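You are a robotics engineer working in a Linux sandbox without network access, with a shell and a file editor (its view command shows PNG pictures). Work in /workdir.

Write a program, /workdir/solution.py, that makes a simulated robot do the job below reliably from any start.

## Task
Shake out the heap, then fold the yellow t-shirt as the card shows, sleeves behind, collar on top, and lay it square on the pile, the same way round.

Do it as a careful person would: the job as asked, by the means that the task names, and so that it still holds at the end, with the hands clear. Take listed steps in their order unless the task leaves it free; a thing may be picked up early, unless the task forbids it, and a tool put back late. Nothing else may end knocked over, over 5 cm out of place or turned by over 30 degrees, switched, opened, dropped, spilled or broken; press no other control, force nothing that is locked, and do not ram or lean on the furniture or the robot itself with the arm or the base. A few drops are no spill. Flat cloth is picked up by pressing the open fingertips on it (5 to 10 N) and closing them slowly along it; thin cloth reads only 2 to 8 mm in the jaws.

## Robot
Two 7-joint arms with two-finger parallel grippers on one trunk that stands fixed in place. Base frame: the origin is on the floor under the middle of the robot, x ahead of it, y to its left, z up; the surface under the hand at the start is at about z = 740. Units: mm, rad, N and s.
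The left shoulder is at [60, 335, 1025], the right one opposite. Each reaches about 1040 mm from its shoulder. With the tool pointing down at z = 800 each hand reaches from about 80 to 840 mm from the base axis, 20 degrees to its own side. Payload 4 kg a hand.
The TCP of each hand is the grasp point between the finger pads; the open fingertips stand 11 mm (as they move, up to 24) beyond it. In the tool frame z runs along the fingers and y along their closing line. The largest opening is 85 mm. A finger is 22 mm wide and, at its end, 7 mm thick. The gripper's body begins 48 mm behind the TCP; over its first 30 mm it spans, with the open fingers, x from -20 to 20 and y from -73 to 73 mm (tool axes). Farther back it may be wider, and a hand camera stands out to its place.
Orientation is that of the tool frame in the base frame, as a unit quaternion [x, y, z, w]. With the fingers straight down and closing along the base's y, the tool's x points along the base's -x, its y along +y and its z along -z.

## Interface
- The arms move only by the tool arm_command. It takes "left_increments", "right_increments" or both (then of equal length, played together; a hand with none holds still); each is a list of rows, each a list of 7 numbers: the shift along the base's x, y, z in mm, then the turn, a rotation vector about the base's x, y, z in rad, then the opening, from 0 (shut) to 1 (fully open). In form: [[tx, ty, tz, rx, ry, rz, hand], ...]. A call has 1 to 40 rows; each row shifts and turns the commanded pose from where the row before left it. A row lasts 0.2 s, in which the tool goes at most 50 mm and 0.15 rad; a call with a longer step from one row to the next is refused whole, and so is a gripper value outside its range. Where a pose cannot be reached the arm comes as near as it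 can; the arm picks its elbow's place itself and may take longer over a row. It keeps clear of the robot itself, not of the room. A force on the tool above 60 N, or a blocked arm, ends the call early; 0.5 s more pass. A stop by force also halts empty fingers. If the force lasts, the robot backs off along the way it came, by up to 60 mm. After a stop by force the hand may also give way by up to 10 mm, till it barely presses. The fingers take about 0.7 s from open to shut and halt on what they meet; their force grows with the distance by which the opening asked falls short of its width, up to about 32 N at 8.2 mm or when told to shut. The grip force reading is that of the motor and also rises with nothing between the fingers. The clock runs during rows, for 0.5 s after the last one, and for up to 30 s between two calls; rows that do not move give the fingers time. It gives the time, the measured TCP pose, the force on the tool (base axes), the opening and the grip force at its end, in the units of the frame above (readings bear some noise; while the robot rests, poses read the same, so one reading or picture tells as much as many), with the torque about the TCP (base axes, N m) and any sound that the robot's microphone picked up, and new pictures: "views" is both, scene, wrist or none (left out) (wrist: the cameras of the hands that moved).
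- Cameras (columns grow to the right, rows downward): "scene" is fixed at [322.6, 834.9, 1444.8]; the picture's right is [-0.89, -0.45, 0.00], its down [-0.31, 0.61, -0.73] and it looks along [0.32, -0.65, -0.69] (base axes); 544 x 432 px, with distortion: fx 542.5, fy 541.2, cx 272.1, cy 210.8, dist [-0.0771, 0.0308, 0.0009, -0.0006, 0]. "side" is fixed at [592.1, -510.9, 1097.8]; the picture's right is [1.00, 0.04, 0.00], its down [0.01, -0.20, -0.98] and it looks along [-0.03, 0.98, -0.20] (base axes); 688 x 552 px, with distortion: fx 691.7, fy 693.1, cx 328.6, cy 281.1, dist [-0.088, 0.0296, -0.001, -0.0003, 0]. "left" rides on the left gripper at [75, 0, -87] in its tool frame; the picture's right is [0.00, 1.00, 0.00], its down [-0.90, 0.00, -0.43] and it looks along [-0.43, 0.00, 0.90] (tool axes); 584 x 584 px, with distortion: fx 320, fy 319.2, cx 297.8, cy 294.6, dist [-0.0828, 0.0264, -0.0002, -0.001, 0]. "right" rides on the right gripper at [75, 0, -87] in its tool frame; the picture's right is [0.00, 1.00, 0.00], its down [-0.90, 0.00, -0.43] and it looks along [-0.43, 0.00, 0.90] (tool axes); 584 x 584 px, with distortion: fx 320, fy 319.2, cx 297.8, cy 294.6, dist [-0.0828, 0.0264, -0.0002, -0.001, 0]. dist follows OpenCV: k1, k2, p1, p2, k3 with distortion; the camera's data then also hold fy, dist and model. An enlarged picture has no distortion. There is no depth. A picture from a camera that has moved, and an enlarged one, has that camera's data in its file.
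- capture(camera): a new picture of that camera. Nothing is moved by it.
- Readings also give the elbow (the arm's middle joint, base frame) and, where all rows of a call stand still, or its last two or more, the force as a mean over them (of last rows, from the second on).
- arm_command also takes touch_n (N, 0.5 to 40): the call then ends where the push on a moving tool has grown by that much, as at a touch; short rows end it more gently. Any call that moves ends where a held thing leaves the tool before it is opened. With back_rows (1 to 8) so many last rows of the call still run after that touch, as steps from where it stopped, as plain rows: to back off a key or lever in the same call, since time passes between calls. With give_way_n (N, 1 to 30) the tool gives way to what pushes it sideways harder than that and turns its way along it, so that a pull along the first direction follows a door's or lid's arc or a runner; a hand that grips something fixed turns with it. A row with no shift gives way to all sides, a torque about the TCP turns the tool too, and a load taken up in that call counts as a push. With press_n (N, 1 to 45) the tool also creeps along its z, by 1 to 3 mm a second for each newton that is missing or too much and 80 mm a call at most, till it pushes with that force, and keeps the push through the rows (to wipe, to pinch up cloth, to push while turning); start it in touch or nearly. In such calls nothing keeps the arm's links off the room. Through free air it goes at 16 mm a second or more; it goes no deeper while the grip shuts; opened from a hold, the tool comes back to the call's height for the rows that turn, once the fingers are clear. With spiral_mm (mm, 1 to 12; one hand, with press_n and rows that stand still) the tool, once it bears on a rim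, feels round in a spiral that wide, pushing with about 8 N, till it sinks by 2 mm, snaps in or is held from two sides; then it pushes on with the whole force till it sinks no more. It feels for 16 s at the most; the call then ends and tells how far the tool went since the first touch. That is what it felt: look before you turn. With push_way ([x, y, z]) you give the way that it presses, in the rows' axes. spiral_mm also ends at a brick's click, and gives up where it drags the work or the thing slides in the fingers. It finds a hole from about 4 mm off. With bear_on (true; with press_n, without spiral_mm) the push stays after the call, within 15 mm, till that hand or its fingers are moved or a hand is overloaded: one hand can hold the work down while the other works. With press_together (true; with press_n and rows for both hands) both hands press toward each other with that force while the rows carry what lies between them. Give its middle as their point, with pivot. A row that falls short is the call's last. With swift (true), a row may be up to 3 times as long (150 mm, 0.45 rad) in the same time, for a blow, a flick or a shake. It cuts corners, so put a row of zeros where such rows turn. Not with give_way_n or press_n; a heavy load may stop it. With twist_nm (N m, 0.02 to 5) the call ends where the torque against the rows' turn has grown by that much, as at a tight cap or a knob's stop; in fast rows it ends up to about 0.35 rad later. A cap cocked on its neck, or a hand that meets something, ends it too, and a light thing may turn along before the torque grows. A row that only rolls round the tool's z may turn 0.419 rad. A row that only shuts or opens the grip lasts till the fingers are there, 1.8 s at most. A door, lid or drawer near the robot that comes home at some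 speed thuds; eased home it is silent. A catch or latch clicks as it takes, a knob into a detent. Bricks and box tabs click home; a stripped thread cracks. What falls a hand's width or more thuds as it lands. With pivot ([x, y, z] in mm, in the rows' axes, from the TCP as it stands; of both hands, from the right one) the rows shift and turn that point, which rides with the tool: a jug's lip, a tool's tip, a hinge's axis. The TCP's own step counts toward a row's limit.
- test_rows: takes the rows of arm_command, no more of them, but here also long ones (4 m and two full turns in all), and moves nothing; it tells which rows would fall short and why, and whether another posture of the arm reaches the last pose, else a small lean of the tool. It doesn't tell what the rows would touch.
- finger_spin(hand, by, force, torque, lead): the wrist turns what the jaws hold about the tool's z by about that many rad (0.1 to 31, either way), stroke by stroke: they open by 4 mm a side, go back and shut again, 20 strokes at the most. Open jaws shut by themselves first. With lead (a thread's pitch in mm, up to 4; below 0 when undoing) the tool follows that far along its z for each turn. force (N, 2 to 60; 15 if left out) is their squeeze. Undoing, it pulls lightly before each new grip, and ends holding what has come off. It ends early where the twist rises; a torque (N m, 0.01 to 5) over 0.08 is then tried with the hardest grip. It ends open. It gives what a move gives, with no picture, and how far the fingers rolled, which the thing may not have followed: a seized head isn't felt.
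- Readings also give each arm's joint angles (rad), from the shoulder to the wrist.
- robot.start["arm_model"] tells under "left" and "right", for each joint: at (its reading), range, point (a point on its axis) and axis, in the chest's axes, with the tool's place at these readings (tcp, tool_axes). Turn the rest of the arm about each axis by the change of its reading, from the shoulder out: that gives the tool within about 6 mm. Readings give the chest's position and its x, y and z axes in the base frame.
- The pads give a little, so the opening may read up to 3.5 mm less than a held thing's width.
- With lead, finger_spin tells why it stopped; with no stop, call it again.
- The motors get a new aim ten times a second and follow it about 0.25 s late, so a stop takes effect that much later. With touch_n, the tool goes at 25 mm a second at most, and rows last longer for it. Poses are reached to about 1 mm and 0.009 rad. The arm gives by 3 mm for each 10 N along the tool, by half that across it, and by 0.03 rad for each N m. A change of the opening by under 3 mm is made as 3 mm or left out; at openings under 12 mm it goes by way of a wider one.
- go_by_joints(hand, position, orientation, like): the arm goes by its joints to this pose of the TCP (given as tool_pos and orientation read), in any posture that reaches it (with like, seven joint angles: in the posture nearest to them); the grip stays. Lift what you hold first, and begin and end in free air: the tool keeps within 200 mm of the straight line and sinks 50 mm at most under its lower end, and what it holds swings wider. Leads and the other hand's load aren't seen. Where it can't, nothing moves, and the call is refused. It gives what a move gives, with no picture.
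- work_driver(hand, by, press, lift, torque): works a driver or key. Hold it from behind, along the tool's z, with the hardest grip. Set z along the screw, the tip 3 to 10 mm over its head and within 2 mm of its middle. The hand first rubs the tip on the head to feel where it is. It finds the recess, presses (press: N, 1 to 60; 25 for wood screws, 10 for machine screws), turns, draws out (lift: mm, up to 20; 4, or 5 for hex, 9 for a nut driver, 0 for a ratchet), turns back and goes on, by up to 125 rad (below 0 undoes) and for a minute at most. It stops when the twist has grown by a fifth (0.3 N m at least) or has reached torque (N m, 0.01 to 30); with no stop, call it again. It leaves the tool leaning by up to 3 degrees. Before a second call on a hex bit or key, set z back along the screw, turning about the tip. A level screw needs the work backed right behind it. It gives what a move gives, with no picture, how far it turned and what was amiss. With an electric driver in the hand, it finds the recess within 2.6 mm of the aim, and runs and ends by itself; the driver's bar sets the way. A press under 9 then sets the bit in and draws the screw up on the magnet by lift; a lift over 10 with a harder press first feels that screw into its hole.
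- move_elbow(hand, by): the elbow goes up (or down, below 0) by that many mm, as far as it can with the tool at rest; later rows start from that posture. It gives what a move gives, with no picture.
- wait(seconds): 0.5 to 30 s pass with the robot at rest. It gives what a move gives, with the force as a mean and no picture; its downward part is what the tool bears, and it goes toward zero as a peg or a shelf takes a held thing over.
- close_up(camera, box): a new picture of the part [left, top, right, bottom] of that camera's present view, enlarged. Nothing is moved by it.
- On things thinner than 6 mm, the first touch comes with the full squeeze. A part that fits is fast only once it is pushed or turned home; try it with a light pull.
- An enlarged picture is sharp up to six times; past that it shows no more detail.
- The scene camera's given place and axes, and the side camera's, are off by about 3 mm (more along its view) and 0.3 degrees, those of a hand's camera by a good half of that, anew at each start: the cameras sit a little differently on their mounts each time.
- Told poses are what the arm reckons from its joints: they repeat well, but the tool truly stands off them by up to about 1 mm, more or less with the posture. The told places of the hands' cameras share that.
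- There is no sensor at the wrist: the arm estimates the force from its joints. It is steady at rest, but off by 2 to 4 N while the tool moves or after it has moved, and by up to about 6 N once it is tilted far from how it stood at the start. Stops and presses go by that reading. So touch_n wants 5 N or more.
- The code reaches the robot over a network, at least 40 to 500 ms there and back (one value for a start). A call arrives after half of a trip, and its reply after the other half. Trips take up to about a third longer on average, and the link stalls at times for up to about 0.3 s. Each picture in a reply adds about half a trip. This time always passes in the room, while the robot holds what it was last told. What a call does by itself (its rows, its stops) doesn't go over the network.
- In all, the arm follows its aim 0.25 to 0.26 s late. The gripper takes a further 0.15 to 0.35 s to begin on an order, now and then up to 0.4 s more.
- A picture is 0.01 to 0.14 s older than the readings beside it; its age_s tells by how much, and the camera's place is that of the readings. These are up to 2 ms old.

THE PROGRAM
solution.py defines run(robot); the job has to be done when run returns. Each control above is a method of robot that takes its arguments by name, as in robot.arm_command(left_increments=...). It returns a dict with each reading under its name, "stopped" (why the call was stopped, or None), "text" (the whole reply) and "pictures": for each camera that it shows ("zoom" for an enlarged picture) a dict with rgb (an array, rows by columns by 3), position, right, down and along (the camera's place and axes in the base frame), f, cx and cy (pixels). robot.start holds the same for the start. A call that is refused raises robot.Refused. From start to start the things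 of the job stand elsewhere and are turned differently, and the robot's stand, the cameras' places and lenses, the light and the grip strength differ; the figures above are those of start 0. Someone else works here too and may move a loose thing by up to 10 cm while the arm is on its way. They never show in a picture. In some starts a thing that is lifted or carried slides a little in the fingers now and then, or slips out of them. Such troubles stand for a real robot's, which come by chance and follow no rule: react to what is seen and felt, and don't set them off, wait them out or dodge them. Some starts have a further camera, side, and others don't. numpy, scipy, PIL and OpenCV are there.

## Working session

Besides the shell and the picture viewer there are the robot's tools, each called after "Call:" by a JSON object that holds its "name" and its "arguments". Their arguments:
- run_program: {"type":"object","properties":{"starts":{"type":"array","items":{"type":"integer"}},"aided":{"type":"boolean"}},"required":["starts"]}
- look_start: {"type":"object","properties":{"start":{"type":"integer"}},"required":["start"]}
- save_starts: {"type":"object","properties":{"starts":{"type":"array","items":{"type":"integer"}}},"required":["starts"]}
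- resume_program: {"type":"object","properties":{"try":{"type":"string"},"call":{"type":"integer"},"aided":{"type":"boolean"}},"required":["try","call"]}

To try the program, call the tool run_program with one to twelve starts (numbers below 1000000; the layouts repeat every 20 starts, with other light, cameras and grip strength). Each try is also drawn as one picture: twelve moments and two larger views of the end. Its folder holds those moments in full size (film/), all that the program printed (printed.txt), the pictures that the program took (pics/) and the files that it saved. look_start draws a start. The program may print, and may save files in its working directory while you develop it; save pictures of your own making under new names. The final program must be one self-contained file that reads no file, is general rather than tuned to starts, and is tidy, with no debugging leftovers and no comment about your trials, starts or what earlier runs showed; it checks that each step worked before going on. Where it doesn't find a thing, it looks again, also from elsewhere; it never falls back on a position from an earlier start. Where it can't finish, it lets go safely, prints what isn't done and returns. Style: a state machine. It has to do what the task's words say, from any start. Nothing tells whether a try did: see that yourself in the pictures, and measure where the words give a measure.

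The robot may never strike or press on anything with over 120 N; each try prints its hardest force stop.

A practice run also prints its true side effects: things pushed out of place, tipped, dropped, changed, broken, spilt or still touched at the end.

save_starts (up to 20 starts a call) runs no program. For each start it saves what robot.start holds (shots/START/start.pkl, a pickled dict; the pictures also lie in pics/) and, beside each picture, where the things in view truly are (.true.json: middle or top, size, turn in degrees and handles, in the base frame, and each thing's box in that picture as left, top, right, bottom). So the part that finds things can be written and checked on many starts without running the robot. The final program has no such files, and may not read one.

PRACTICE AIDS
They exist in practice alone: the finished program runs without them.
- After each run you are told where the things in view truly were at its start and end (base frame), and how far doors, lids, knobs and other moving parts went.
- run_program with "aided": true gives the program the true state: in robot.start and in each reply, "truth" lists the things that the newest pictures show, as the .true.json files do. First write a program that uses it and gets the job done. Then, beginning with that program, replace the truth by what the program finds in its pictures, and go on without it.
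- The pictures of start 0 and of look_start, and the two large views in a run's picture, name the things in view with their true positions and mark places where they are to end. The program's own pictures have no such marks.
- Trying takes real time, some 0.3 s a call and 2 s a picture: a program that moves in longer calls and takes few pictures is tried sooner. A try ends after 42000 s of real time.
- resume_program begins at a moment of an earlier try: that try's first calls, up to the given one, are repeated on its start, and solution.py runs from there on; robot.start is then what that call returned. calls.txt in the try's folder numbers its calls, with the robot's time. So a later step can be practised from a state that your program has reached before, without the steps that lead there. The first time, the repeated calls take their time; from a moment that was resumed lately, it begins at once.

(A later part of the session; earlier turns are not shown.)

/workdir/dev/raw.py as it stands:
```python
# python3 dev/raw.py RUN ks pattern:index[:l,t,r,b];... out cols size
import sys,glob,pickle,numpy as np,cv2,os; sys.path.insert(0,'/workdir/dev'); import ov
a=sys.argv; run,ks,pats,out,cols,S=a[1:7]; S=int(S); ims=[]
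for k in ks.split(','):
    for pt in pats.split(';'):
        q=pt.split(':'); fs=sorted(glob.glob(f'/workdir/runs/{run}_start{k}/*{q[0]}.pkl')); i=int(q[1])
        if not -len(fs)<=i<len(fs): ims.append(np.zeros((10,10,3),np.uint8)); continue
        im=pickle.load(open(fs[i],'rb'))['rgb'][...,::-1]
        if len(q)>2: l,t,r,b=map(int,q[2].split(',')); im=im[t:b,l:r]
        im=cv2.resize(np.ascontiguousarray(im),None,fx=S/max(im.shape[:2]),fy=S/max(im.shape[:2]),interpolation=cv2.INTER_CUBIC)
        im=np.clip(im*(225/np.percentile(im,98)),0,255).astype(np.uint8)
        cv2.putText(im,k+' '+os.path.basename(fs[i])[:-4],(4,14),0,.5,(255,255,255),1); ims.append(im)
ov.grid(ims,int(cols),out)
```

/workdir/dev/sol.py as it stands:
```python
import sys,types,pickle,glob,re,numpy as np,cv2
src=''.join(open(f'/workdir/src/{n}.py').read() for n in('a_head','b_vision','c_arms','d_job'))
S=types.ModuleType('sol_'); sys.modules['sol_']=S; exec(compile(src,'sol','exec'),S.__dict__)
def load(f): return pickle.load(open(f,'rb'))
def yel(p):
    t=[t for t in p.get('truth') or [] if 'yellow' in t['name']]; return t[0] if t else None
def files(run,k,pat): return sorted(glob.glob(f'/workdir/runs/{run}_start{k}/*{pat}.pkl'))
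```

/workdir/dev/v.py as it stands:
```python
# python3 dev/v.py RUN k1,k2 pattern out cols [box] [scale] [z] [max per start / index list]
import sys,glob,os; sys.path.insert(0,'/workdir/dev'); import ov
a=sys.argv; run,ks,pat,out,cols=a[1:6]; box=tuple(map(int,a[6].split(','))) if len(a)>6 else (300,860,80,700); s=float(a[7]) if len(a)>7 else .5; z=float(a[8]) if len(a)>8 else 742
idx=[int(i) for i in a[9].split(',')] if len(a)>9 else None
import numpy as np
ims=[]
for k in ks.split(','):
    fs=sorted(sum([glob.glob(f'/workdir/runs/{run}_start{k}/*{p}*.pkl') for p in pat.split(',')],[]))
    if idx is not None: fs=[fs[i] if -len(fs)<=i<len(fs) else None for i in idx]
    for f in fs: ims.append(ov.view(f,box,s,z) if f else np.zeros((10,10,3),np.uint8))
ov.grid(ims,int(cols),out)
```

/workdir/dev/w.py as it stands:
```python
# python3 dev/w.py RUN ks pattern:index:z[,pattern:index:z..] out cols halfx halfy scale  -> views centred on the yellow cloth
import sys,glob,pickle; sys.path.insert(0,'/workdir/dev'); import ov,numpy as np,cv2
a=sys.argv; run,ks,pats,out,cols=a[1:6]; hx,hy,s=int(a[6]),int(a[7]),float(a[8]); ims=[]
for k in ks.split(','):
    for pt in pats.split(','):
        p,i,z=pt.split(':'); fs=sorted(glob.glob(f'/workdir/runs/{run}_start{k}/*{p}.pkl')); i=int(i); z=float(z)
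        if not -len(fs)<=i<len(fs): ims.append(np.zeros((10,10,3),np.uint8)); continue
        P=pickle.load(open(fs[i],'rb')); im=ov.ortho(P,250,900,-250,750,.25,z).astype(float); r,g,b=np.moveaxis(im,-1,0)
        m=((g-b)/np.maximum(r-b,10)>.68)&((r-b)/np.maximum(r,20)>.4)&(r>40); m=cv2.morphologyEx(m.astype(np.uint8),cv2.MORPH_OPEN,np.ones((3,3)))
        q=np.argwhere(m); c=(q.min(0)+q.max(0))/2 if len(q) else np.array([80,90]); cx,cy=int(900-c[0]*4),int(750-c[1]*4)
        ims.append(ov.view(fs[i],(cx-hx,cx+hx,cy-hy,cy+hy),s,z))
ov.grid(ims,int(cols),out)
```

```bash
cd /workdir && mkdir -p out && python3 dev/w.py 009 14,0,9,16,3,7,4 "assess_leftzoom:-1:742,fold_sides_leftzoom:0:744,fold_sides_leftzoom:1:746,fold_corners_leftzoom:0:746,fold_hem_leftzoom:0:754,inspect_rightzoom:0:812" out/a.png 6 260 270 0.5 && cat dev/ov.py && grep -v "^     >" runs/009_start14/log.txt | cut -c1-170 | head -120
```

```text
import sys,pickle,numpy as np,cv2,os
def proj(p,X):
    d=X-np.array(p['position']); z=d@np.array(p['along']); u=d@np.array(p['right'])/z; v=d@np.array(p['down'])/z
    k=p.get('dist')
    if k is not None and any(k):
        r=u*u+v*v; s=1+k[0]*r+k[1]*r*r; u,v=u*s+2*k[2]*u*v+k[3]*(r+2*u*u),v*s+k[2]*(r+2*v*v)+2*k[3]*u*v
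    return np.stack([p['f']*u+p['cx'],p.get('fy',p['f'])*v+p['cy']],-1)
def ortho(p,x0,x1,y0,y1,s=1.0,z=742):
    xs=x1-np.arange(int((x1-x0)*s))/s; ys=y1-np.arange(int((y1-y0)*s))/s
    X=np.stack([*np.meshgrid(xs,ys,indexing='ij'),np.full((len(xs),len(ys)),z)],-1); m=proj(p,X).astype(np.float32)
    return cv2.remap(np.asarray(p['rgb']).astype(np.uint8),m[...,0],m[...,1],cv2.INTER_CUBIC)
def view(f,box=(300,820,80,640),s=.9,z=742,grid=50,gain=True,marks=True):
    p=pickle.load(open(f,'rb')); x0,x1,y0,y1=box; im=ortho(p,*box,s,z)[...,::-1].copy()
    if gain: im=np.clip(im*(215/np.percentile(im[...,1:],98)),0,255).astype(np.uint8)
    px=lambda x,y:(int(round((y1-y)*s)),int(round((x1-x)*s)))
    for x in range(-(-x0//grid)*grid,x1,grid):
        cv2.putText(im,str(x),(0,px(x,0)[1]+4),0,.33,(255,255,255),1)
        for y in range(-(-y0//grid)*grid,y1,grid): cv2.drawMarker(im,px(x,y),(255,255,255),cv2.MARKER_CROSS,4)
    for y in range(-(-y0//grid)*grid,y1,grid): cv2.putText(im,str(y),(px(0,y)[0]-10,im.shape[0]-3),0,.33,(255,255,255),1)
    t=[t for t in p.get('truth') or [] if 'yellow' in t['name']]
    lab=f.split('/')[-2].split('start')[1]+' '+os.path.basename(f)[:-4].replace('_zoom','')
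    if t and marks:
        t=t[0]; lab+=f" top{t['top_z']:.0f}"
        for c in t['own_corners']+[t['neck']]: cv2.circle(im,px(*c[:2]),2,(0,0,255),-1)
    cv2.putText(im,lab,(30,14),0,.5,(0,0,0),3);cv2.putText(im,lab,(30,14),0,.5,(255,255,255),1)
    return im
def grid(ims,cols,out):
    h=max(i.shape[0] for i in ims);w=max(i.shape[1] for i in ims); ims=[np.pad(i,((0,h-i.shape[0]),(0,w-i.shape[1]),(0,0))) for i in ims]
    while len(ims)%cols: ims.append(np.zeros_like(ims[0]))
    cv2.imwrite(out,np.vstack([np.hstack(ims[i:i+cols]) for i in range(0,len(ims),cols)]))
if __name__=='__main__':
    a=sys.argv; run,ks,names,out,cols=a[1:6]; box=tuple(map(int,a[6].split(','))) if len(a)>6 else (300,820,80,640); s=float(a[7]) if len(a)>7 else .9; z=float(a[8]) if len(a)>8 else 742
    fs=[f'/workdir/runs/{run}_start{k}/{n}.pkl' for k in ks.split(',') for n in names.split(',')]
    grid([view(f,box,s,z) for f in fs if os.path.exists(f)],int(cols),out)
14 {'CORNER_OVER': 20, 'PACKET_GRIP': (36, 8), 'PILE_DIP': 0, 'HEM_RELEASE': (30, 34), 'SHAKE_SPACING': 450}
[survey] #1 t=5 real=19 l:[491, 399, 1200] F[-1, -1, 2] w85.2 g0 r:[410, -121, 1059] F[0, 2, 0] w85.2 g0
[survey.find_pile] #3 t=7 real=31 r:[401, -80, 1119] F[-1, 1, 0] w85.2 g0
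[survey.find_pile.view_pile] #5 t=9 real=39 r:[517, -137, 1129] F[-2, 0, 0] w85.2 g0
[survey.find_pile.view_pile] #8 t=11 real=50 r:[517, -7, 1129] F[-1, 0, 1] w85.2 g0
     pile ([576, -6], -20.3, 219, 184) 797.4 edge 347.0 place ([763, 347], -4.0)
[assess.look] #11 t=14 real=69 l:[491, 389, 1201] F[-2, -2, 0] w85.2 g0 r:[411, -120, 1059] F[0, 0, 0] w85.2 g0
     truth 09_assess_leftzoom {'corners': [[667, 395, 742], [498, 539, 744], [468, 490, 744], [617, 322, 748]], 'top_z': 851.0, 'own_corners': [[490, 435, 741], [562, 444
     assess SHAKE hem None face_up False top None laid None
     targets {'left': [506, 517, 740, 120, 0, 0], 'right': [611, 338, 740, 93, -3, 46]}
[shake.pinch] #15 t=21 real=160 l:[505, 517, 747] F[0, 2, 0] w50.4 g0 r:[612, 338, 753] F[1, -1, 2] w50.4 g0
[shake.pinch] #16 t=28 real=613 l:[505, 517, 745] F[-3, -1, 7] w6.0 g12 r:[611, 340, 749] F[-1, -1, 8] w2.3 g44
[shake] #17 t=31 real=783 l:[519, 524, 1181] F[-1, -2, 0] w4.4 g44 r:[520, 234, 1179] F[1, 0, 2] w2.3 g44
[shake] #18 t=32 real=826 l:[519, 549, 1181] F[0, -1, -1] w4.4 g44 r:[521, 209, 1179] F[1, 2, 0] w2.3 g44
[shake] #19 t=34 real=930 l:[520, 573, 1181] F[-1, -2, -1] w4.4 g44 r:[522, 185, 1178] F[0, 0, 0] w2.3 g44
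[shake] #20 t=35 real=1031 l:[519, 599, 1182] F[1, -2, -1] w4.4 g44 r:[521, 159, 1180] F[0, 1, 0] w2.3 g44
[shake] #21 t=36 real=1083 l:[519, 605, 1181] F[1, -4, 0] w4.4 g43 r:[521, 154, 1179] F[0, 2, 1] w2.3 g43
[shake.shake_between] #22 t=39 real=1275 l:[519, 605, 1181] F[-1, -3, -1] w4.4 g43 r:[521, 153, 1179] F[-1, 3, 2] w2.3 g44
[shake] #23 t=46 real=1600 l:[694, 520, 782] F[-1, -1, 1] w4.4 g44 r:[377, 517, 777] F[-1, -1, 3] w2.3 g44
[shake.let_go] #24 t=50 real=1705 l:[694, 521, 881] F[-1, -1, 2] w60.5 g0 r:[377, 518, 879] F[0, 0, 2] w60.1 g0
[assess.look] #25 t=54 real=1724 l:[492, 390, 1196] F[-1, -1, -1] w85.2 g0 r:[412, -122, 1055] F[1, -1, 1] w84.8 g0
     truth 12_assess_leftzoom {'corners': [[712, 303, 742], [726, 528, 778], [356, 526, 750], [423, 309, 748]], 'top_z': 795.0, 'own_corners': [[712, 303, 742], [425, 318
     assess SPREAD hem ([568, 316], -90.6) face_up False top None laid None
     targets {'left': [701, 319, 740, -1, 0, 0], 'right': [432, 328, 740, -1, 20, 0]}
[spread.pinch] #29 t=62 real=1772 l:[701, 318, 744] F[0, -1, 1] w40.4 g0 r:[433, 326, 746] F[0, 2, 3] w40.0 g0
[spread.pinch] #30 t=68 real=2052 l:[703, 320, 744] F[0, -1, 7] w3.2 g45 r:[433, 328, 747] F[-1, 1, 7] w4.0 g16
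[spread] #31 t=73 real=2242 l:[479, 505, 1213] F[-1, -2, 1] w3.2 g43 r:[480, 232, 1214] F[0, 0, 1] w4.0 g16
[spread.shake_between] #32 t=77 real=2343 l:[479, 504, 1213] F[-1, 0, -1] w3.2 g44 r:[480, 232, 1214] F[-2, -2, 2] w4.0 g16
[spread] #33 t=82 real=2489 l:[735, 484, 748] F[-2, -1, 2] w3.2 g43 r:[718, 212, 749] F[-1, 0, 3] w4.0 g15
[spread.let_go] #34 t=84 real=2566 l:[734, 484, 847] F[-1, -1, 2] w40.0 g0 r:[717, 212, 848] F[-1, 1, 1] w40.0 g0
[assess.look] #35 t=88 real=2583 l:[491, 390, 1193] F[0, -1, 1] w85.2 g0 r:[409, -122, 1054] F[0, 1, 0] w85.2 g0
     truth 15_assess_leftzoom {'corners': [[753, 504, 742], [436, 594, 749], [390, 152, 747], [740, 197, 751]], 'top_z': 760.0, 'own_corners': [[753, 504, 742], [739, 199
     assess FOLD_SIDES hem ([752, 342], -4.2) face_up False top ([322, 356], -1.6) laid [324.17097609 378.06161408]
     side -1 92.0 top ([322, 356], -1.6) [[-151, -204, -192, -174, -163, -163, -163, -160, -159, -161], [131, 198, 238, 219, 164, 164, 162, 162, 160, 159]]
     targets {'left': [391, 161, 740, -2, 0, 0]}
[fold_sides.fold_sleeve.pinch] #39 t=93 real=2633 l:[390, 160, 745] F[-1, -1, 8] w32.4 g1
[fold_sides.fold_sleeve.pinch] #40 t=95 real=2763 l:[390, 160, 746] F[-1, 0, 6] w2.9 g44
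[fold_sides.fold_sleeve] #41 t=98 real=2891 l:[396, 350, 755] F[0, -2, 2] w2.9 g44
[fold_sides.fold_sleeve.let_go] #42 t=101 real=2975 l:[397, 378, 856] F[0, -2, -1] w31.6 g0
[fold_sides.look] #43 t=104 real=2985 l:[491, 390, 1198] F[1, 0, 0] w85.2 g0 r:[410, -122, 1055] F[0, 1, 0] w85.2 g0
     truth 18_fold_sides_leftzoom {'corners': [[752, 503, 742], [430, 588, 749], [313, 326, 736], [708, 189, 742]], 'top_z': 770.0, 'own_corners': [[752, 503, 742], [708,
     side 1 102.0 top ([322, 347], -0.4) [[-53, -62, -69, -76, -83, -94, -117, -136, -153, -131], [141, 202, 239, 219, 164, 163, 162, 161, 161, 159]]
     targets {'left': [438, 577, 740, 0, 0, 0]}
[fold_sides.fold_sleeve.pinch] #47 t=108 real=3027 l:[438, 577, 746] F[-2, -1, 1] w32.4 g0
[fold_sides.fold_sleeve.pinch] #48 t=111 real=3113 l:[439, 577, 744] F[-1, -3, 6] w2.3 g44
[fold_sides.fold_sleeve] #49 t=114 real=3212 l:[434, 334, 755] F[-2, 2, 0] w2.0 g44
[fold_sides.fold_sleeve.let_go] #50 t=118 real=3281 l:[434, 306, 855] F[-1, 0, -2] w32.0 g0
[fold_sides.strip_width.look] #51 t=121 real=3293 l:[490, 391, 1196] F[-2, -2, -1] w85.2 g0 r:[409, -123, 1054] F[0, 0, 0] w85.2 g0
     truth 21_fold_sides_leftzoom {'corners': [[749, 463, 753], [340, 426, 748], [326, 261, 744], [714, 189, 742]], 'top_z': 769.0, 'own_corners': [[753, 434, 753], [714,
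     corners top ([322, 340], 0.2) [[-88, -93, -95, -96, -98, -102, -123, -138, -153, -133], [94, 94, 93, 95, 100, 102, 105, 110, 114, 120]]
     targets {'left': [704, 194, 740, 0, 28, 0]}
[fold_corners.fold_corner.pinch] #55 t=126 real=3341 l:[702, 194, 750] F[-1, 0, 0] w27.9 g0
[fold_corners.fold_corner.pinch] #56 t=129 real=3411 l:[703, 196, 749] F[-1, 1, 6] w2.3 g43
[fold_corners.fold_corner] #58 t=133 real=3486 l:[731, 307, 752] F[-2, -3, 8] w2.3 g44
[fold_corners.fold_corner.let_go] #60 t=136 real=3574 l:[730, 334, 849] F[0, -3, 3] w28.3 g0
     targets {'left': [746, 458, 740, 0, 28, 0]}
[fold_corners.fold_corner.pinch] #61 t=139 real=3598 l:[744, 456, 751] F[-2, 1, 6] w28.3 g0
[fold_corners.fold_corner.pinch] #62 t=146 real=3741 l:[745, 457, 751] F[-2, 1, 7] w3.6 g18
[fold_corners.fold_corner] #64 t=149 real=3795 l:[732, 375, 754] F[-3, 3, 7] w3.2 g17
[fold_corners.fold_corner.let_go] #66 t=153 real=3874 l:[731, 348, 848] F[-1, 1, 0] w28.3 g0
[fold_corners.strip_width.look] #67 t=156 real=3882 l:[490, 390, 1194] F[-1, -1, -1] w85.2 g0 r:[409, -123, 1055] F[0, 1, 0] w85.2 g0
     truth 28_fold_corners_leftzoom {'corners': [[750, 260, 751], [749, 402, 743], [338, 422, 748], [332, 256, 744]], 'top_z': 772.0, 'own_corners': [[727, 337, 767], [71
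     strip top ([322, 340], 0.1) [[-91, -94, -94, -94, -94, -94, -94, -93, -90, -87], [91, 93, 93, 95, 94, 90, 88, 85, 79, 70]]
     targets {'left': [736, 387, 743, 90, 0, -14], 'right': [746, 275, 743, 75, 14, 52]}
[fold_hem.pinch] #71 t=161 real=3909 l:[735, 387, 748] F[-2, -1, 2] w36.0 g0 r:[745, 272, 753] F[1, 0, 3] w36.4 g0
[fold_hem.pinch] #72 t=164 real=3963 l:[736, 386, 746] F[-2, -2, 7] w2.3 g44 r:[746, 273, 753] F[0, -1, 7] w2.0 g44
[fold_hem] #74 t=168 real=4079 l:[379, 396, 767] F[1, -1, 1] w2.3 g43 r:[380, 283, 766] F[1, 0, 1] w2.0 g44
[fold_hem.let_go] #78 t=172 real=4206 l:[345, 396, 867] F[0, -2, 1] w36.4 g0 r:[345, 283, 865] F[0, 0, 0] w36.0 g0
[fold_hem.look] #79 t=175 real=4218 l:[374, 341, 1127] F[-1, -1, 1] w85.2 g0 r:[410, -121, 1056] F[0, 1, -1] w85.2 g0
     truth 35_fold_hem_leftzoom {'corners': [[548, 251, 762], [530, 443, 759], [347, 429, 747], [336, 263, 744]], 'top_z': 780.0, 'own_corners': [[370, 336, 747], [375, 2
     packet ([437, 342], 1.5, 225, 194)
[fold_hem.stereo] #83 t=178 real=4232 l:[373, 429, 1128] F[-1, -2, 1] w85.2 g0
     truth 37_fold_hem_leftzoom {'corners': [[548, 251, 762], [530, 443, 759], [347, 429, 747], [336, 263, 744]], 'top_z': 780.0, 'own_corners': [[370, 336, 747], [375, 2
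[turn_over.find_pile] #86 t=180 real=4243 r:[400, -81, 1115] F[1, -1, 0] w85.2 g0
[turn_over.find_pile.view_pile] #88 t=183 real=4254 r:[514, -139, 1127] F[-1, 1, -1] w85.2 g0
     truth 40_turn_over_rightzoom {'corners': [[548, 251, 762], [530, 443, 759], [347, 429, 747], [336, 263, 744]], 'top_z': 780.0, 'own_corners': [[370, 336, 747], [375,
[turn_over.find_pile.view_pile] #91 t=186 real=4266 r:[515, -10, 1126] F[0, 1, 0] w85.2 g0
     truth 42_turn_over_rightzoom {'corners': [[548, 251, 762], [530, 443, 759], [347, 429, 747], [336, 263, 744]], 'top_z': 780.0, 'own_corners': [[370, 336, 747], [375,
[turn_over] #94 t=188 real=4277 r:[409, -123, 1056] F[1, 1, 0] w85.2 g0
     targets {'left': [535, 414, 748, 91, 0, -14], 'right': [543, 277, 748, 91, 0, 18]}
[turn_over.pinch] #95 t=193 real=4326 l:[535, 414, 756] F[0, -2, 2] w36.4 g0 r:[544, 276, 755] F[1, 1, 2] w36.0 g0
[turn_over.pinch] #96 t=196 real=4416 l:[536, 414, 753] F[-1, -2, 7] w6.0 g44 r:[544, 279, 753] F[-1, -1, 7] w4.8 g44
[turn_over] #98 t=202 real=4620 l:[721, 12, 1032] F[1, -2, 3] w5.6 g44 r:[676, -117, 1029] F[0, 1, 2] w4.8 g44
     pile ([577, -5], -20.3, 219, 184) 796.2
[turn_over] #102 t=207 real=4792 l:[517, 88, 813] F[2, -1, 4] w5.6 g44 r:[473, -41, 812] F[0, -1, 4] w4.4 g43
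[turn_over.let_go] #106 t=213 real=4951 l:[500, 95, 924] F[-1, -3, 0] w36.4 g0 r:[455, -35, 921] F[0, 2, -1] w36.4 g0
[inspect] #107 t=215 real=4959 l:[448, 420, 1046] F[-1, 0, 0] w85.2 g0
[inspect.view_pile] #108 t=218 real=4967 r:[518, -7, 1123] F[0, 1, 0] w85.2 g0
     truth 51_inspect_rightzoom {'corners': [[706, 60, 789], [525, 119, 816], [460, -64, 826], [667, -123, 793]], 'top_z': 832.0, 'own_corners': [[671, 41, 799], [575, -9
[inspect.view_pile] #111 t=221 real=4979 r:[519, -97, 1123] F[1, 2, 0] w85.2 g0
     truth 53_inspect_rightzoom {'corners': [[706, 60, 789], [525, 119, 816], [460, -64, 826], [667, -123, 793]], 'top_z': 832.0, 'own_corners': [[671, 41, 799], [575, -9
```

View /workdir/out/a.png

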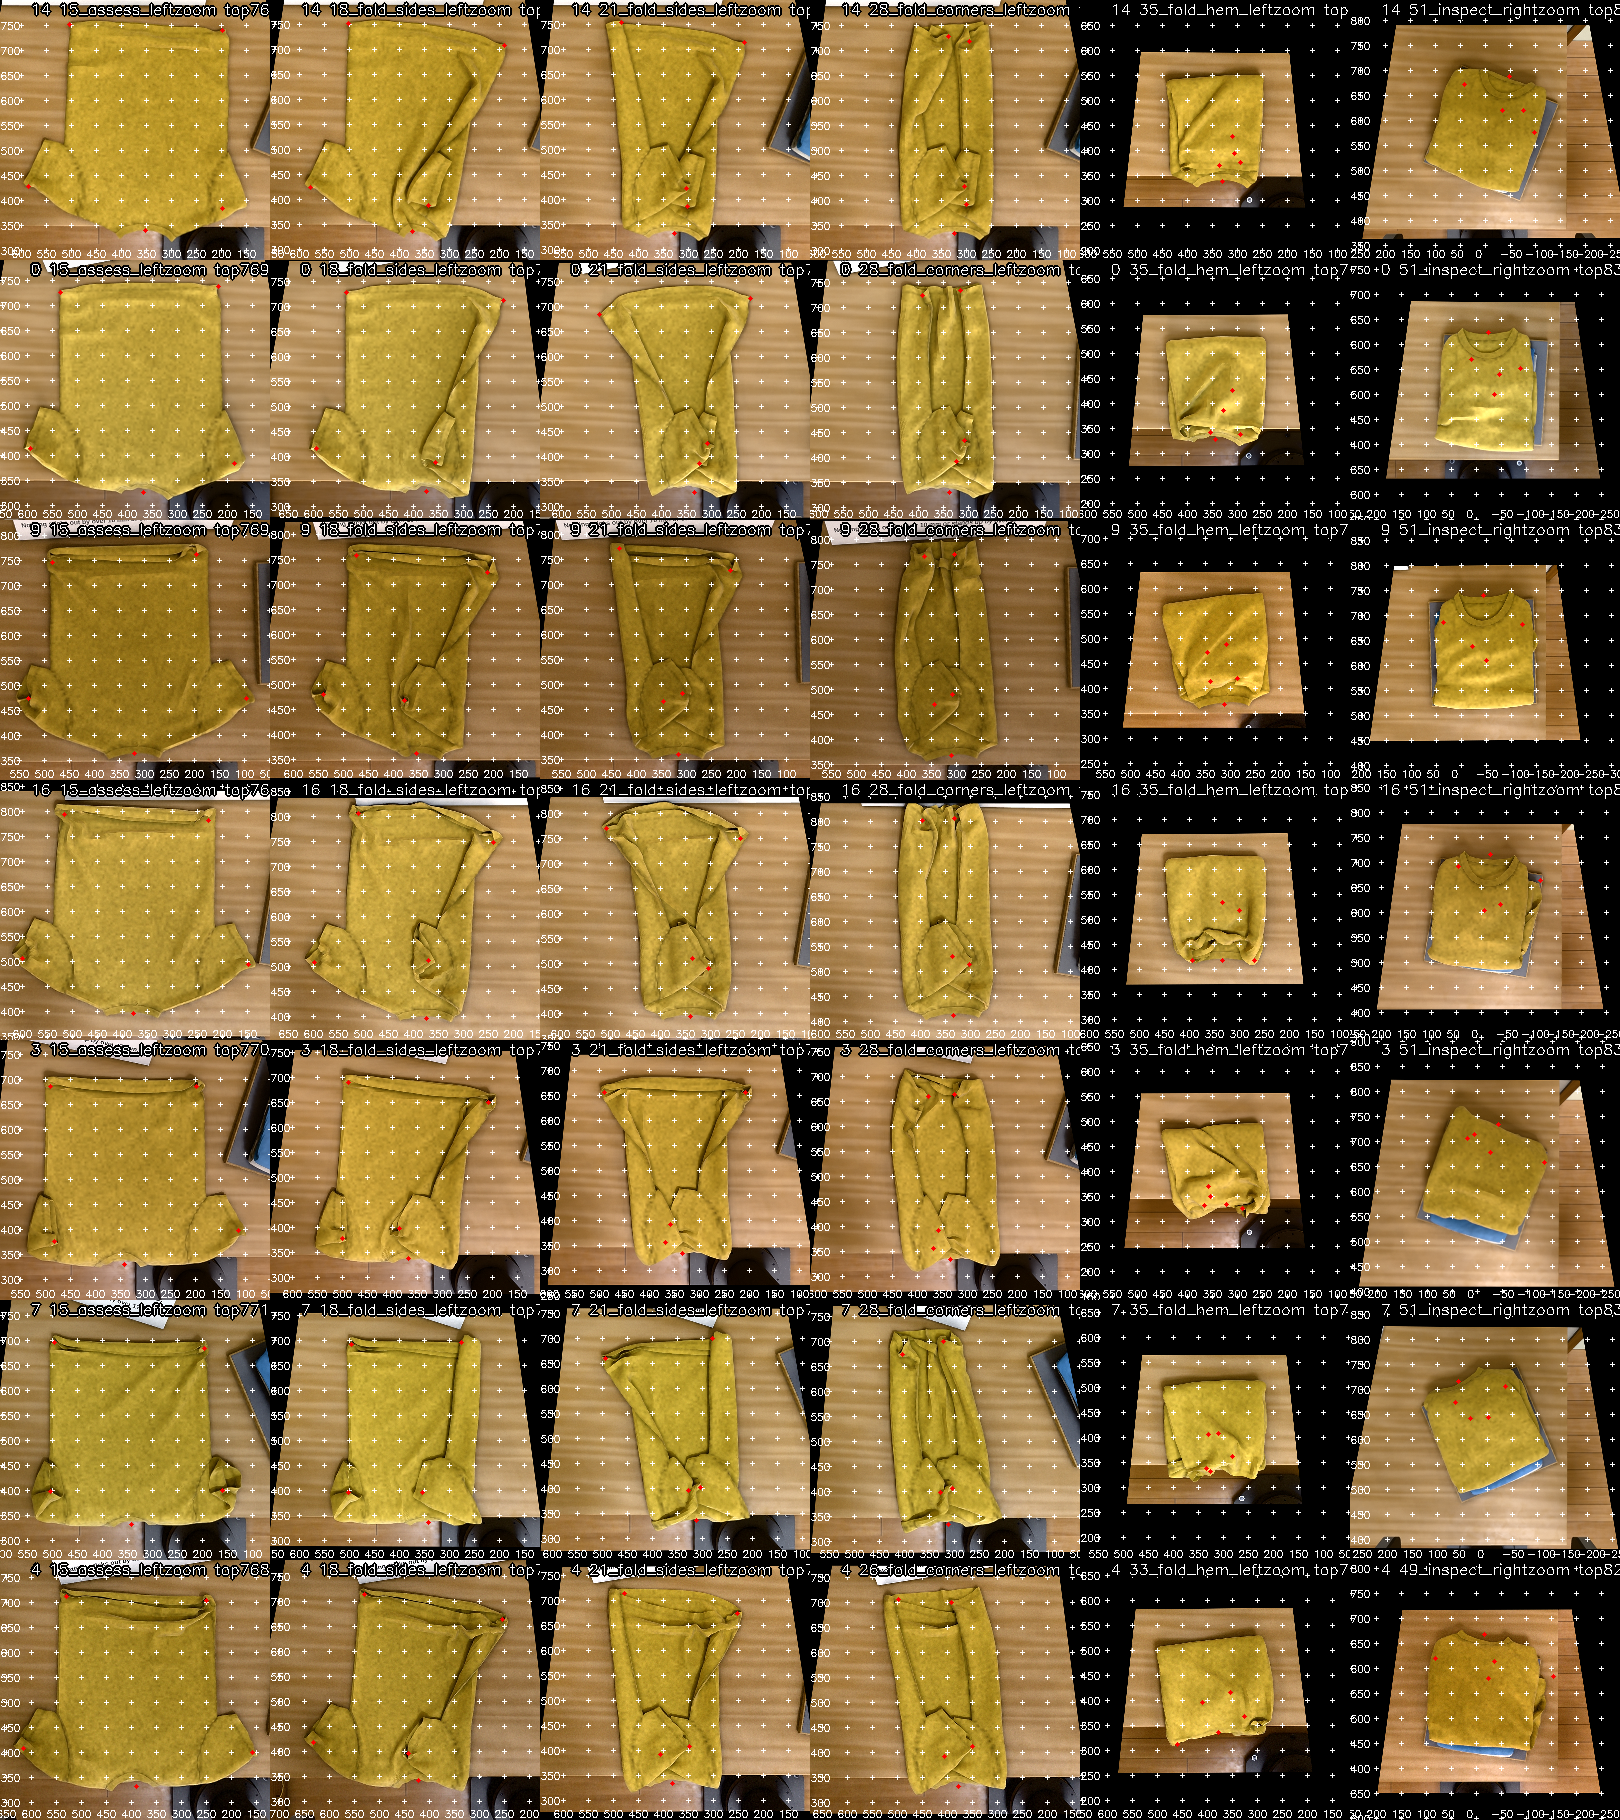

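```bash
cd /workdir/dev && python3 t_side.py 2>&1 | cut -c1-170; sed -n 1,22p exp5.py | cut -c1-200; grep -n "def fold_side" -A42 ../runs/006_start14/solution.py | sed -n 1,75p
```

```text
006 14 side-1 hw  92 pinch  137,-248 w2.9 goal  109, -48 mid -148 neck0    5 slide   31 edge(abs) [35 40 48 54 61] edge(rel) [66 71 78 84 92]
006 14 side 1 hw 102 pinch  121, 225 w2.9 goal  119, -17 mid  104 neck0    2 slide   39 edge(abs) [45 50 55 62 67] edge(rel) [ 84  90  94 101 106]
006  9 side-1 hw  92 pinch  108,-214 w3.5 goal  102, -45 mid -130 neck0   -2 slide   14 edge(abs) [72 73 74 74 76] edge(rel) [86 87 89 88 90]
006  9 side 1 hw 100 pinch   99, 204 w3.5 goal   80,   3 mid  104 neck0   -1 slide   21 edge(abs) [76 77 77 76 79] edge(rel) [ 97  98  98  97 100]
006  1 side-1 hw  92 pinch   90,-218 w2.0 goal   96, -51 mid -135 neck0   10 slide   23 edge(abs) [63 66 68 68 71] edge(rel) [86 89 92 92 94]
006  1 side 1 hw  92 pinch   79, 200 w2.0 goal   60,  10 mid  105 neck0  -10 slide   30 edge(abs) [84 84 84 87 90] edge(rel) [114 115 114 118 120]
006  2 side-1 hw  92 pinch   89,-175 w2.8 goal  111, -43 mid -109 neck0   -1 slide   25 edge(abs) [62 66 71 76 76] edge(rel) [ 87  92  96 101 101]
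006  2 side 1 hw  99 pinch   78, 155 w2.8 goal   76,  45 mid  100 neck0    2 slide   22 edge(abs) [ 80  83  88  94 102] edge(rel) [102 105 110 116 124]
006 12 side-1 hw  92 pinch   81,-173 w3.1 goal  101, -55 mid -114 neck0    5 slide    7 edge(abs) [77 79 79 78 79] edge(rel) [85 86 86 85 86]
006 12 side 1 hw  96 pinch   77, 167 w3.1 goal   59,  41 mid  104 neck0   -4 slide   32 edge(abs) [79 80 83 87 92] edge(rel) [110 112 115 119 124]
006  8 side-1 hw  92 pinch  111, 243 w2.0 goal   79, -49 mid   97 neck0   -2 slide   17 edge(abs) [74 74 70 68 89] edge(rel) [ 91  91  88  85 106]
006  4 side-1 hw  92 pinch   61, 257 w2.8 goal   43,  43 mid  150 neck0  -53 slide   16 edge(abs) [107 109 111 164 235] edge(rel) [123 125 127 180 251]
006  6 side-1 hw  92 pinch  110,-106 w2.7 goal   56,  36 mid  -35 neck0  -46 slide    3 edge(abs) [140 137 136 136 137] edge(rel) [142 140 138 138 140]
006  6 side 1 hw  88 pinch  103, 108 w2.7 goal   85,   2 mid   55 neck0   36 slide   41 edge(abs) [ 5 42 67 82 97] edge(rel) [ 46  83 108 123 138]
009 14 side-1 hw  92 pinch  111,-228 w2.3 goal   74,   0 mid -114 neck0    4 slide   23 edge(abs) [59 66 73 79 85] edge(rel) [ 82  89  96 102 108]
009 14 side 1 hw 102 pinch  115, 203 w2.3 goal  112, -40 mid   81 neck0   28 slide   47 edge(abs) [59 60 59 62 67] edge(rel) [106 107 106 109 114]
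009  0 side-1 hw  92 pinch  108,-227 w3.6 goal   83,  -1 mid -114 neck0    3 slide    6 edge(abs) [83 88 90 93 98] edge(rel) [ 89  94  96  99 104]
009  0 side 1 hw  88 pinch  107, 221 w3.6 goal  106, -34 mid   94 neck0    1 slide   39 edge(abs) [57 61 63 69 75] edge(rel) [ 96 100 102 108 114]
009  9 side-1 hw  92 pinch  135,-231 w2.8 goal  114, -18 mid -125 neck0   -2 slide   34 edge(abs) [63 64 69 73 75] edge(rel) [ 97  98 103 107 109]
009  9 side 1 hw 102 pinch  128, 201 w2.8 goal  127, -25 mid   88 neck0   22 slide   37 edge(abs) [59 67 66 69 74] edge(rel) [ 96 104 103 106 111]
009 16 side-1 hw  92 pinch  130,-229 w2.3 goal  111, -11 mid -120 neck0    4 slide   -4 edge(abs) [80 87 88 89 90] edge(rel) [76 83 84 85 86]
009 16 side 1 hw  93 pinch  129, 234 w2.3 goal  125, -20 mid  107 neck0   -7 slide   33 edge(abs) [66 69 71 74 80] edge(rel) [100 102 104 107 114]
009  3 side-1 hw  92 pinch   88,-199 w2.3 goal  104, -14 mid -106 neck0  -10 slide   25 edge(abs) [74 78 80 85 90] edge(rel) [ 99 102 105 110 115]
009  3 side 1 hw 100 pinch   76, 176 w2.3 goal   75,   4 mid   90 neck0   16 slide   35 edge(abs) [61 67 72 77 82] edge(rel) [ 96 102 107 113 117]
009  7 side-1 hw  92 pinch  109,-184 w2.8 goal  139,  -3 mid  -94 neck0   -5 slide   -0 edge(abs) [106  96  94  97 102] edge(rel) [106  95  94  97 101]
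009  7 side 1 hw  96 pinch  112, 183 w2.8 goal  113,  -0 mid   91 neck0   12 slide   29 edge(abs) [58 67 72 76 80] edge(rel) [ 87  96 101 104 109]
009  4 side-1 hw  92 pinch  138,-243 w2.0 goal   99, -11 mid -127 neck0  -10 slide   31 edge(abs) [70 74 76 81 87] edge(rel) [100 104 107 112 118]
009  4 side 1 hw 102 pinch  123, 218 w2.0 goal  123, -42 mid   88 neck0   22 slide   40 edge(abs) [58 64 68 73 79] edge(rel) [ 98 104 108 113 119]
VAR={ # layout: overrides
 2:dict(SIDE_SKEW=0,SIDE_OVER=0),
 12:dict(SIDE_SKEW=16,SPREAD_FAST=False,TIP_GRIP=(38,14),PILE_DIP=0,PACKET_GRIP=(36,10)),
 8:dict(SIDE_SKEW=32,TIP_GRIP=(38,14),SIDE_LEAN=0,SIDE_RELEASE=(10,34),HEM_RELEASE=(16,36),PILE_LEAN=10),
 14:dict(SIDE_SKEW=0,SIDE_OVER=40,HEM_GRIP=(26,7),STRIP_GRIP=(28,8),PACKET_GRIP=(60,20)),
 4:dict(SIDE_SKEW=16,SIDE_OVER=25,SPREAD_FAST=False,SIDE_ARC=.95),
 7:dict(SIDE_SKEW=8,SLEEVE_TOWARD=40,TIP_GRIP=(38,14),PILE_DIP=0,PILE_LEAN=45),
 16:dict(SIDE_SKEW=16,SLEEVE_TOWARD=40,SIDE_LEAN=15,SIDE_RELEASE=(12,32),HEM_RELEASE=(30,30),KEEP_ASKEW=0,PRESS=5),
 5:dict(SIDE_SKEW=24,SIDE_ARC=.95,SPREAD_FAST=False,SPREAD_RELEASE=(30,20),TIP_GRIP=(38,14),PACKET_GRIP=(36,10),PRESS=5),
 9:dict(SIDE_SKEW=16,SIDE_OVER=25,SIDE_LEAN=50,KEEP_ASKEW=0,SIDE_RELEASE=(24,30),HEM_GRIP=(26,7),SPREAD_RELEASE=(4,30),PILE_DIP=-10),
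 6:dict(SIDE_SKEW=16,SIDE_ARC=.55,SLEEVE_GRIP=(26,7),SPREAD_FAST=False,HEM_GRIP=(26,7),STRIP_GRIP=(28,8),TIP_GRIP=(38,14),PRESS=5),
 1:dict(SIDE_SKEW=16,SPREAD_RELEASE=(20,26),PILE_LEAN=45),
 19:dict(SIDE_SKEW=16,SIDE_OVER=25,TIP_GRIP=(38,14),SPREAD_RELEASE=(4,30),PRESS=9),
}
class Exp(Job):
    MAX_VISITS={State.SHAKE:2,State.SPREAD:2,State.FOLD_SIDES:1}
    def survey(self):
        s=Job.survey(self); say('     pile',rr(self.pile),round(self.pile_top,1),'edge',self.edge,'place',rr(self.flat_place())); return s
    def assess(self):
        s=Job.assess(self); say('     assess',s.name,'hem',rr(self.hem),'face_up',self.face_up,'top',rr(self.top),'laid',self.laid_top)
        if s is State.SPREAD and self.visits[State.SPREAD]>=2 and abs(wrap(self.hem.angle))<30: self.top=self.find_top(self.hem); s=State.FOLD_SIDES
        return s
826:    def fold_side(self, side, half_width):
827-        """Carry that side's sleeve across; the side follows it down to the hem."""
828-        arms, top = self.arms, self.top
829-        out = top.left * side
830-        opening, inset = self.SLEEVE_GRIP
831-        for _ in range(3):
832-            outline = self.cloth.rounded(10)
833-            outline = outline[(top.local(outline)[0] < 200) & (outline[:, 0] > self.edge + 25)]
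834-            tip = outline[np.argmax(outline @ unit(heading(out) - side * self.SLEEVE_TOWARD))]
835-            point = tip - out * inset
836-            if arms.pinch({"left": pinch_pose("left", point, TABLE, top.angle)}, opening):
837-                break
838-            arms.let_go(["left"], opening)
839-            self.look()
840-        arms.check_hold(["left"])
841-        radius = side * top.local(point)[1] - half_width - self.SIDE_GIVE
842-        height, sweep = self.SIDE_RELEASE
843-        goal = pose(point - out * 2 * radius - top.ahead * self.SIDE_SKEW, TABLE + height, top.angle,
844-                    out * self.SIDE_LEAN)
845-        ways = self.arc({"left": shifted(goal, -out * self.SIDE_OVER, 8 if self.SIDE_OVER else 0)},
846-                        radius * self.SIDE_ARC, 10)
847-        arms.move(*ways, Way({"left": goal}, step=15))
848-        arms.check_hold(["left"])
849-        arms.let_go(["left"], opening, -out * sweep)
850-
851:    def fold_sides(self):
852-        stations = np.arange(220.0, 381.0, 20.0)
853-        left_edge = self.cloth.sides(self.top, stations)[:, 1]
854-        self.fold_side(-1, FOLDED_WIDTH / 2 + 2)
855-        moved = self.look().sides(self.top, stations)[:, 1] - left_edge
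856-        slope, shift = np.polyfit(stations, moved, 1)
857-        turn = float(np.clip(math.degrees(math.atan(slope)), -4, 4))
858-        self.top = Frame(self.top.at(0, np.clip(shift, -25, 25)), self.top.angle + turn)
859-        right = -np.median(self.cloth.sides(self.top, np.arange(60.0, 221.0, 20.0))[:, 0])
860-        if abs(right - FOLDED_WIDTH / 2) > 35:
861-            raise Trouble("the right side didn't fold in")
862-        self.fold_side(1, np.clip(FOLDED_WIDTH + 4 - right, 82, 102))
863-        widths = np.ptp(self.look().sides(self.top, np.arange(60.0, 381.0, 20.0)), axis=1)
864-        if abs(widths - FOLDED_WIDTH).max() > 60:
865-            raise Trouble("the left side didn't fold in")
866-        return State.FOLD_HEM
867-
868-    def fold_hem(self):
869-        arms, cloth = self.arms, self.cloth
870-        stations = np.arange(60.0, 221.0, 20.0)
871-        slope, shift = np.polyfit(stations, cloth.sides(self.top, stations).mean(1), 1)
872-        top = self.top = Frame(self.top.at(0, shift), self.top.angle + math.degrees(math.atan(slope)))
873-        opening, inset = self.STRIP_GRIP
874-        length = cloth.ends(top, 0, 60)[1]
875-        points = cloth.grip_points(top, length - 25, inset, 28)
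876-        targets = {"left": pinch_pose("left", points[0], TABLE + 3, top.angle + 90, -14),
877-                   "right": pinch_pose("right", points[1], TABLE + 3, top.angle + 90, 14)}
878-        if not arms.pinch(targets, opening):
879-            raise Trouble("the hem wasn't caught")
880-        height, sweep = self.HEM_RELEASE
881-        goals = both(top, self.HEM_SHORT + inset + opening, TABLE + height, norm(points[0] - points[1]) - 2,
882-                     [top.angle + 90] * 2, (top.left * -16, top.left * 18))
883-        arms.move(*self.arc(goals, 130, 12))
884-        arms.check_hold(HANDS)
885-        arms.let_go(HANDS, opening, top.ahead * -sweep)
886-        self.packet = self.look(top.at(FOLDED_LENGTH / 2), 1130, TABLE + 14).box(top.angle)
887-        return State.TURN_OVER
888-
889-    def turn_over(self):
890-        arms, cloth, packet = self.arms, self.cloth, self.packet
891-        self.find_pile()
892-        opening, inset = self.PACKET_GRIP
893-        points = cloth.grip_points(packet, packet.length / 2 - 30, inset, 28)
--
1006:    def fold_side(self,side,hw):
1007-        say('     side',side,round(hw,1),'top',rr(self.top),self.cloth.sides(self.top,np.arange(40.,421,40)).round().astype(int).T.tolist()); Job.fold_side(self,side,hw)
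1008-    def stereo(self,centre):
1009-        self.arms.move(Way({'left':self.arms.offset(['left'],(0,90))['left']}))
1010-        lo,hi=self.cloth.outline.min(0)-40,self.cloth.outline.max(0)+40
1011-        self.arms.picture('left',at_height(list(itertools.product(*zip(lo,hi))),755))
```

```bash
cd /workdir && python3 dev/w.py 009 14,0,9,16 "inspect_rightzoom:0:816" out/a.png 4 150 150 1.35
```

```text
(no output)
```

View /workdir/out/a.png

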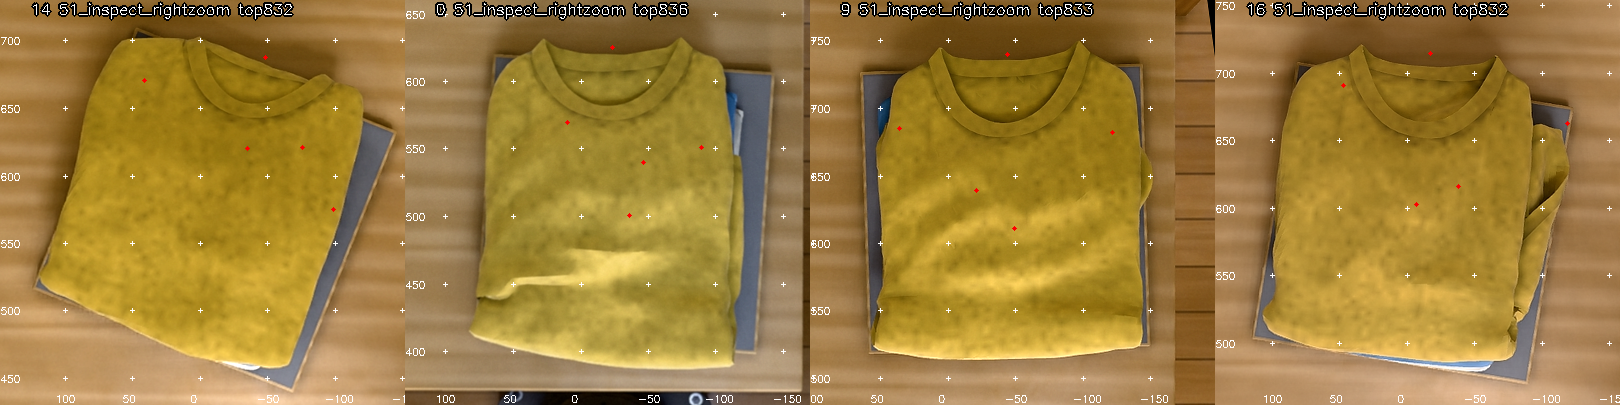

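```bash
cd /workdir && ls shots | head -30 | tr '\n' ' '; python3 - <<'E'
import pickle,numpy as np
s=pickle.load(open('shots/3/start.pkl','rb'))
for t in s['truth']: print({k:(np.round(v).tolist() if isinstance(v,list) and k!='handles' else v) for k,v in t.items() if k not in('box','boxes')})
E
python3 dev/v.py 009 3,7,4,0 01_survey_left out/a.png 4 300,950,-100,850 .42; python3 dev/v.py 006 1,19,5,6 01_survey_left out/b.png 4 300,950,-100,850 .42; python3 -c "
import cv2,numpy as np
cv2.imwrite('/workdir/out/a.png',np.vstack([cv2.imread('/workdir/out/a.png'),cv2.imread('/workdir/out/b.png')]))"
```

```text
0 1 10 11 12 13 14 15 16 17 18 19 2 3 4 5 6 7 8 9 Traceback (most recent call last):
  File "<stdin>", line 3, in <module>
KeyError: 'truth'
```

View /workdir/out/a.png

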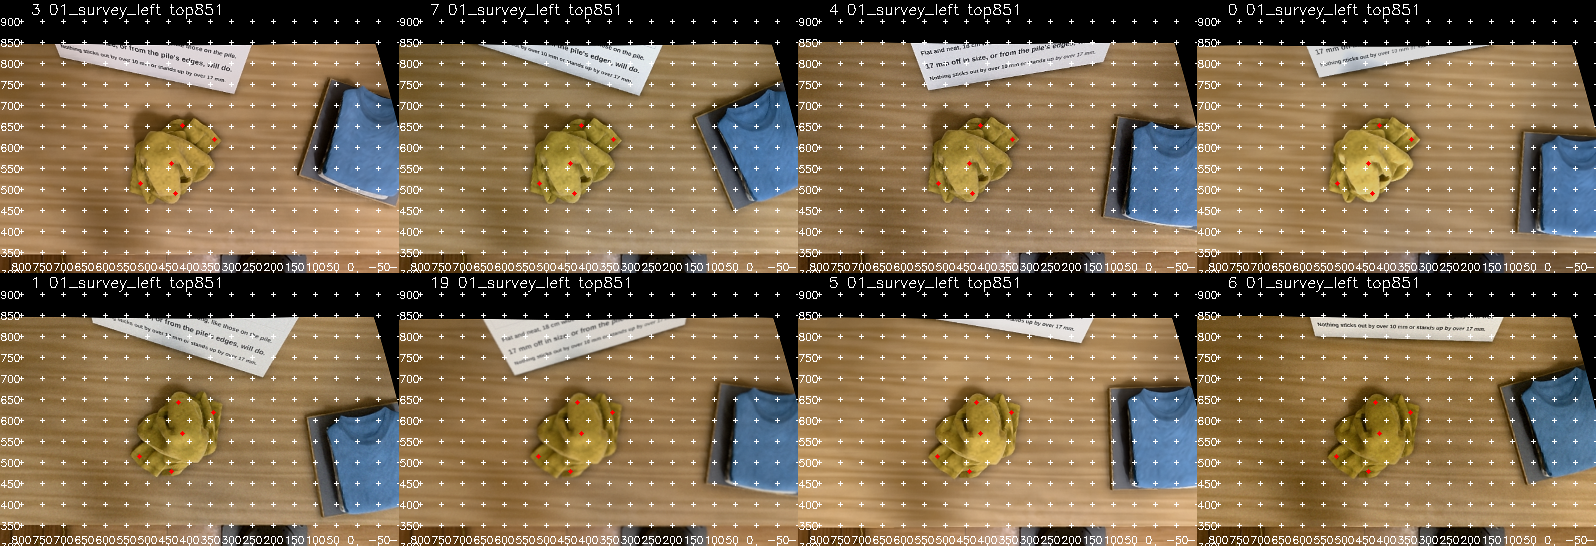

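```bash
cd /workdir && ls shots/3 shots/3/pics; python3 - <<'E'
import json,glob,numpy as np
f=sorted(glob.glob('shots/3/**/*scene*.true.json',recursive=True))[0]
d=json.load(open(f)); 
for t in (d if isinstance(d,list) else d.get('things',d)): print(t)
E
cat dev/fake.py | head -30; python3 dev/raw.py 009 3,7,4 "fold_hem_scene:0;fold_hem_side:0" out/a.png 3 520
```

```text
shots/3:
pics
start.pkl

shots/3/pics:
000_left.json
000_left.png
000_left.true.json
000_right.json
000_right.png
000_right.true.json
000_scene.json
000_scene.png
000_scene.true.json
000_side.json
000_side.png
000_side.true.json
{'name': 'small yellow t-shirt', 'centre': [569.0, 439.0, 772.0], 'corners': [[668.0, 395.0, 742.0], [499.0, 539.0, 744.0], [468.0, 490.0, 744.0], [617.0, 322.0, 748.0]], 'top_z': 851.0, 'own_corners': [[490.0, 434.0, 741.0], [562.0, 443.0, 741.0], [618.0, 341.0, 741.0], [514.0, 516.0, 741.0]], 'lies_open': 0.2, 'neck': [653.0, 417.0, 745.0], 'box': [207, 226, 333, 315]}
{'name': 'small folded blue t-shirt', 'centre': [615.0, -6.0, 785.0], 'size': [189.0, 229.0, 21.0], 'yaw': -107.0, 'tilt': 0, 'foot_top_z': [775.0, 796.0], 'box': [413, 334, 552, 436]}
{'name': 'small folded cream t-shirt', 'centre': [610.0, -13.0, 764.0], 'size': [189.0, 229.0, 21.0], 'yaw': -110.0, 'tilt': 0, 'foot_top_z': [752.0, 776.0], 'box': [410, 394, 444, 436]}
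{'name': 'shirt pile board', 'centre': [612.0, -10.0, 747.0], 'size': [240.0, 240.0, 14.0], 'yaw': -108.0, 'tilt': 0, 'foot_top_z': [740.0, 754.0], 'box': [386, 331, 505, 436]}
# dry-run harness: kinematic stand-in for the robot, to catch coding errors and reach/collision trouble before a slow run
import pickle, json, sys, os, numpy as np, copy
from scipy.spatial.transform import Rotation as Rot
class Refused(Exception): pass
SH={'left':np.array([60,333,1025.]),'right':np.array([60,-333,1025.])}
def spheres(h,p,q):
    x,y,z=q.apply(np.eye(3)); W=p-309.5*z; d=W-SH[h]; L=np.linalg.norm(d); e=d/L
    a=(L*L+420.8**2-314.4**2)/(2*L); up=np.array([0,0,1.])-e*e[2]; up/=np.linalg.norm(up)
    E=SH[h]+a*e+up*np.sqrt(max(420.8**2-a*a,0)); S=[]
    for A,B,r,nm in((SH[h]-[0,0,150],SH[h],48,'base'),(SH[h],E,48,'upper'),(E,W,42,'fore'),(W,p-100*z,42,'wrist'),(p-70*z-25*y,p-70*z+25*y,30,'palm'),(p-40*z,p+10*z,18,'finger')):
        S+=[(A+(B-A)*f,r,nm) for f in np.linspace(0,1,9)]
    S+=[(p+75*x-92*z,24,'cam'),(p+58*x-170*z,34,'vis')]
    f=(W-E)/np.linalg.norm(W-E); bend=np.arccos(np.clip(f@z,-1,1))
    o=f-z*(f@z); j7=np.degrees(np.arctan2(o@y,o@x))
    return S,L,bend,j7
class Fake:
    Refused=Refused
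    def __init__(s,k):
        s.start=pickle.load(open(f'/workdir/shots/{k}/start.pkl','rb'))
        s.start['truth']=json.load(open(f'/workdir/shots/{k}/pics/000_right.true.json'))['things']+json.load(open(f'/workdir/shots/{k}/pics/000_left.true.json'))['things']
        s.st=copy.copy(s.start); s.st['text']=''; s.n=0
    def arm_command(s,**kw):
        st=copy.copy(s.st); k=3 if kw.get('swift') else 1
        R={h:kw.get(h+'_increments') for h in SH}; n={len(r) for r in R.values() if r is not None}; assert len(n)==1; n=n.pop(); assert 1<=n<=40
        p={h:np.array(st[h+'_tool_pos']) for h in SH}; q={h:Rot.from_quat(st[h+'_orientation']) for h in SH}; warn={}
        for i in range(n):
            S={}
            for h in SH:
                if R[h] is not None:
                    r=R[h][i]; assert np.linalg.norm(r[:3])<=50*k and np.linalg.norm(r[3:6])<=.15*k and 0<=r[6]<=1,r
```

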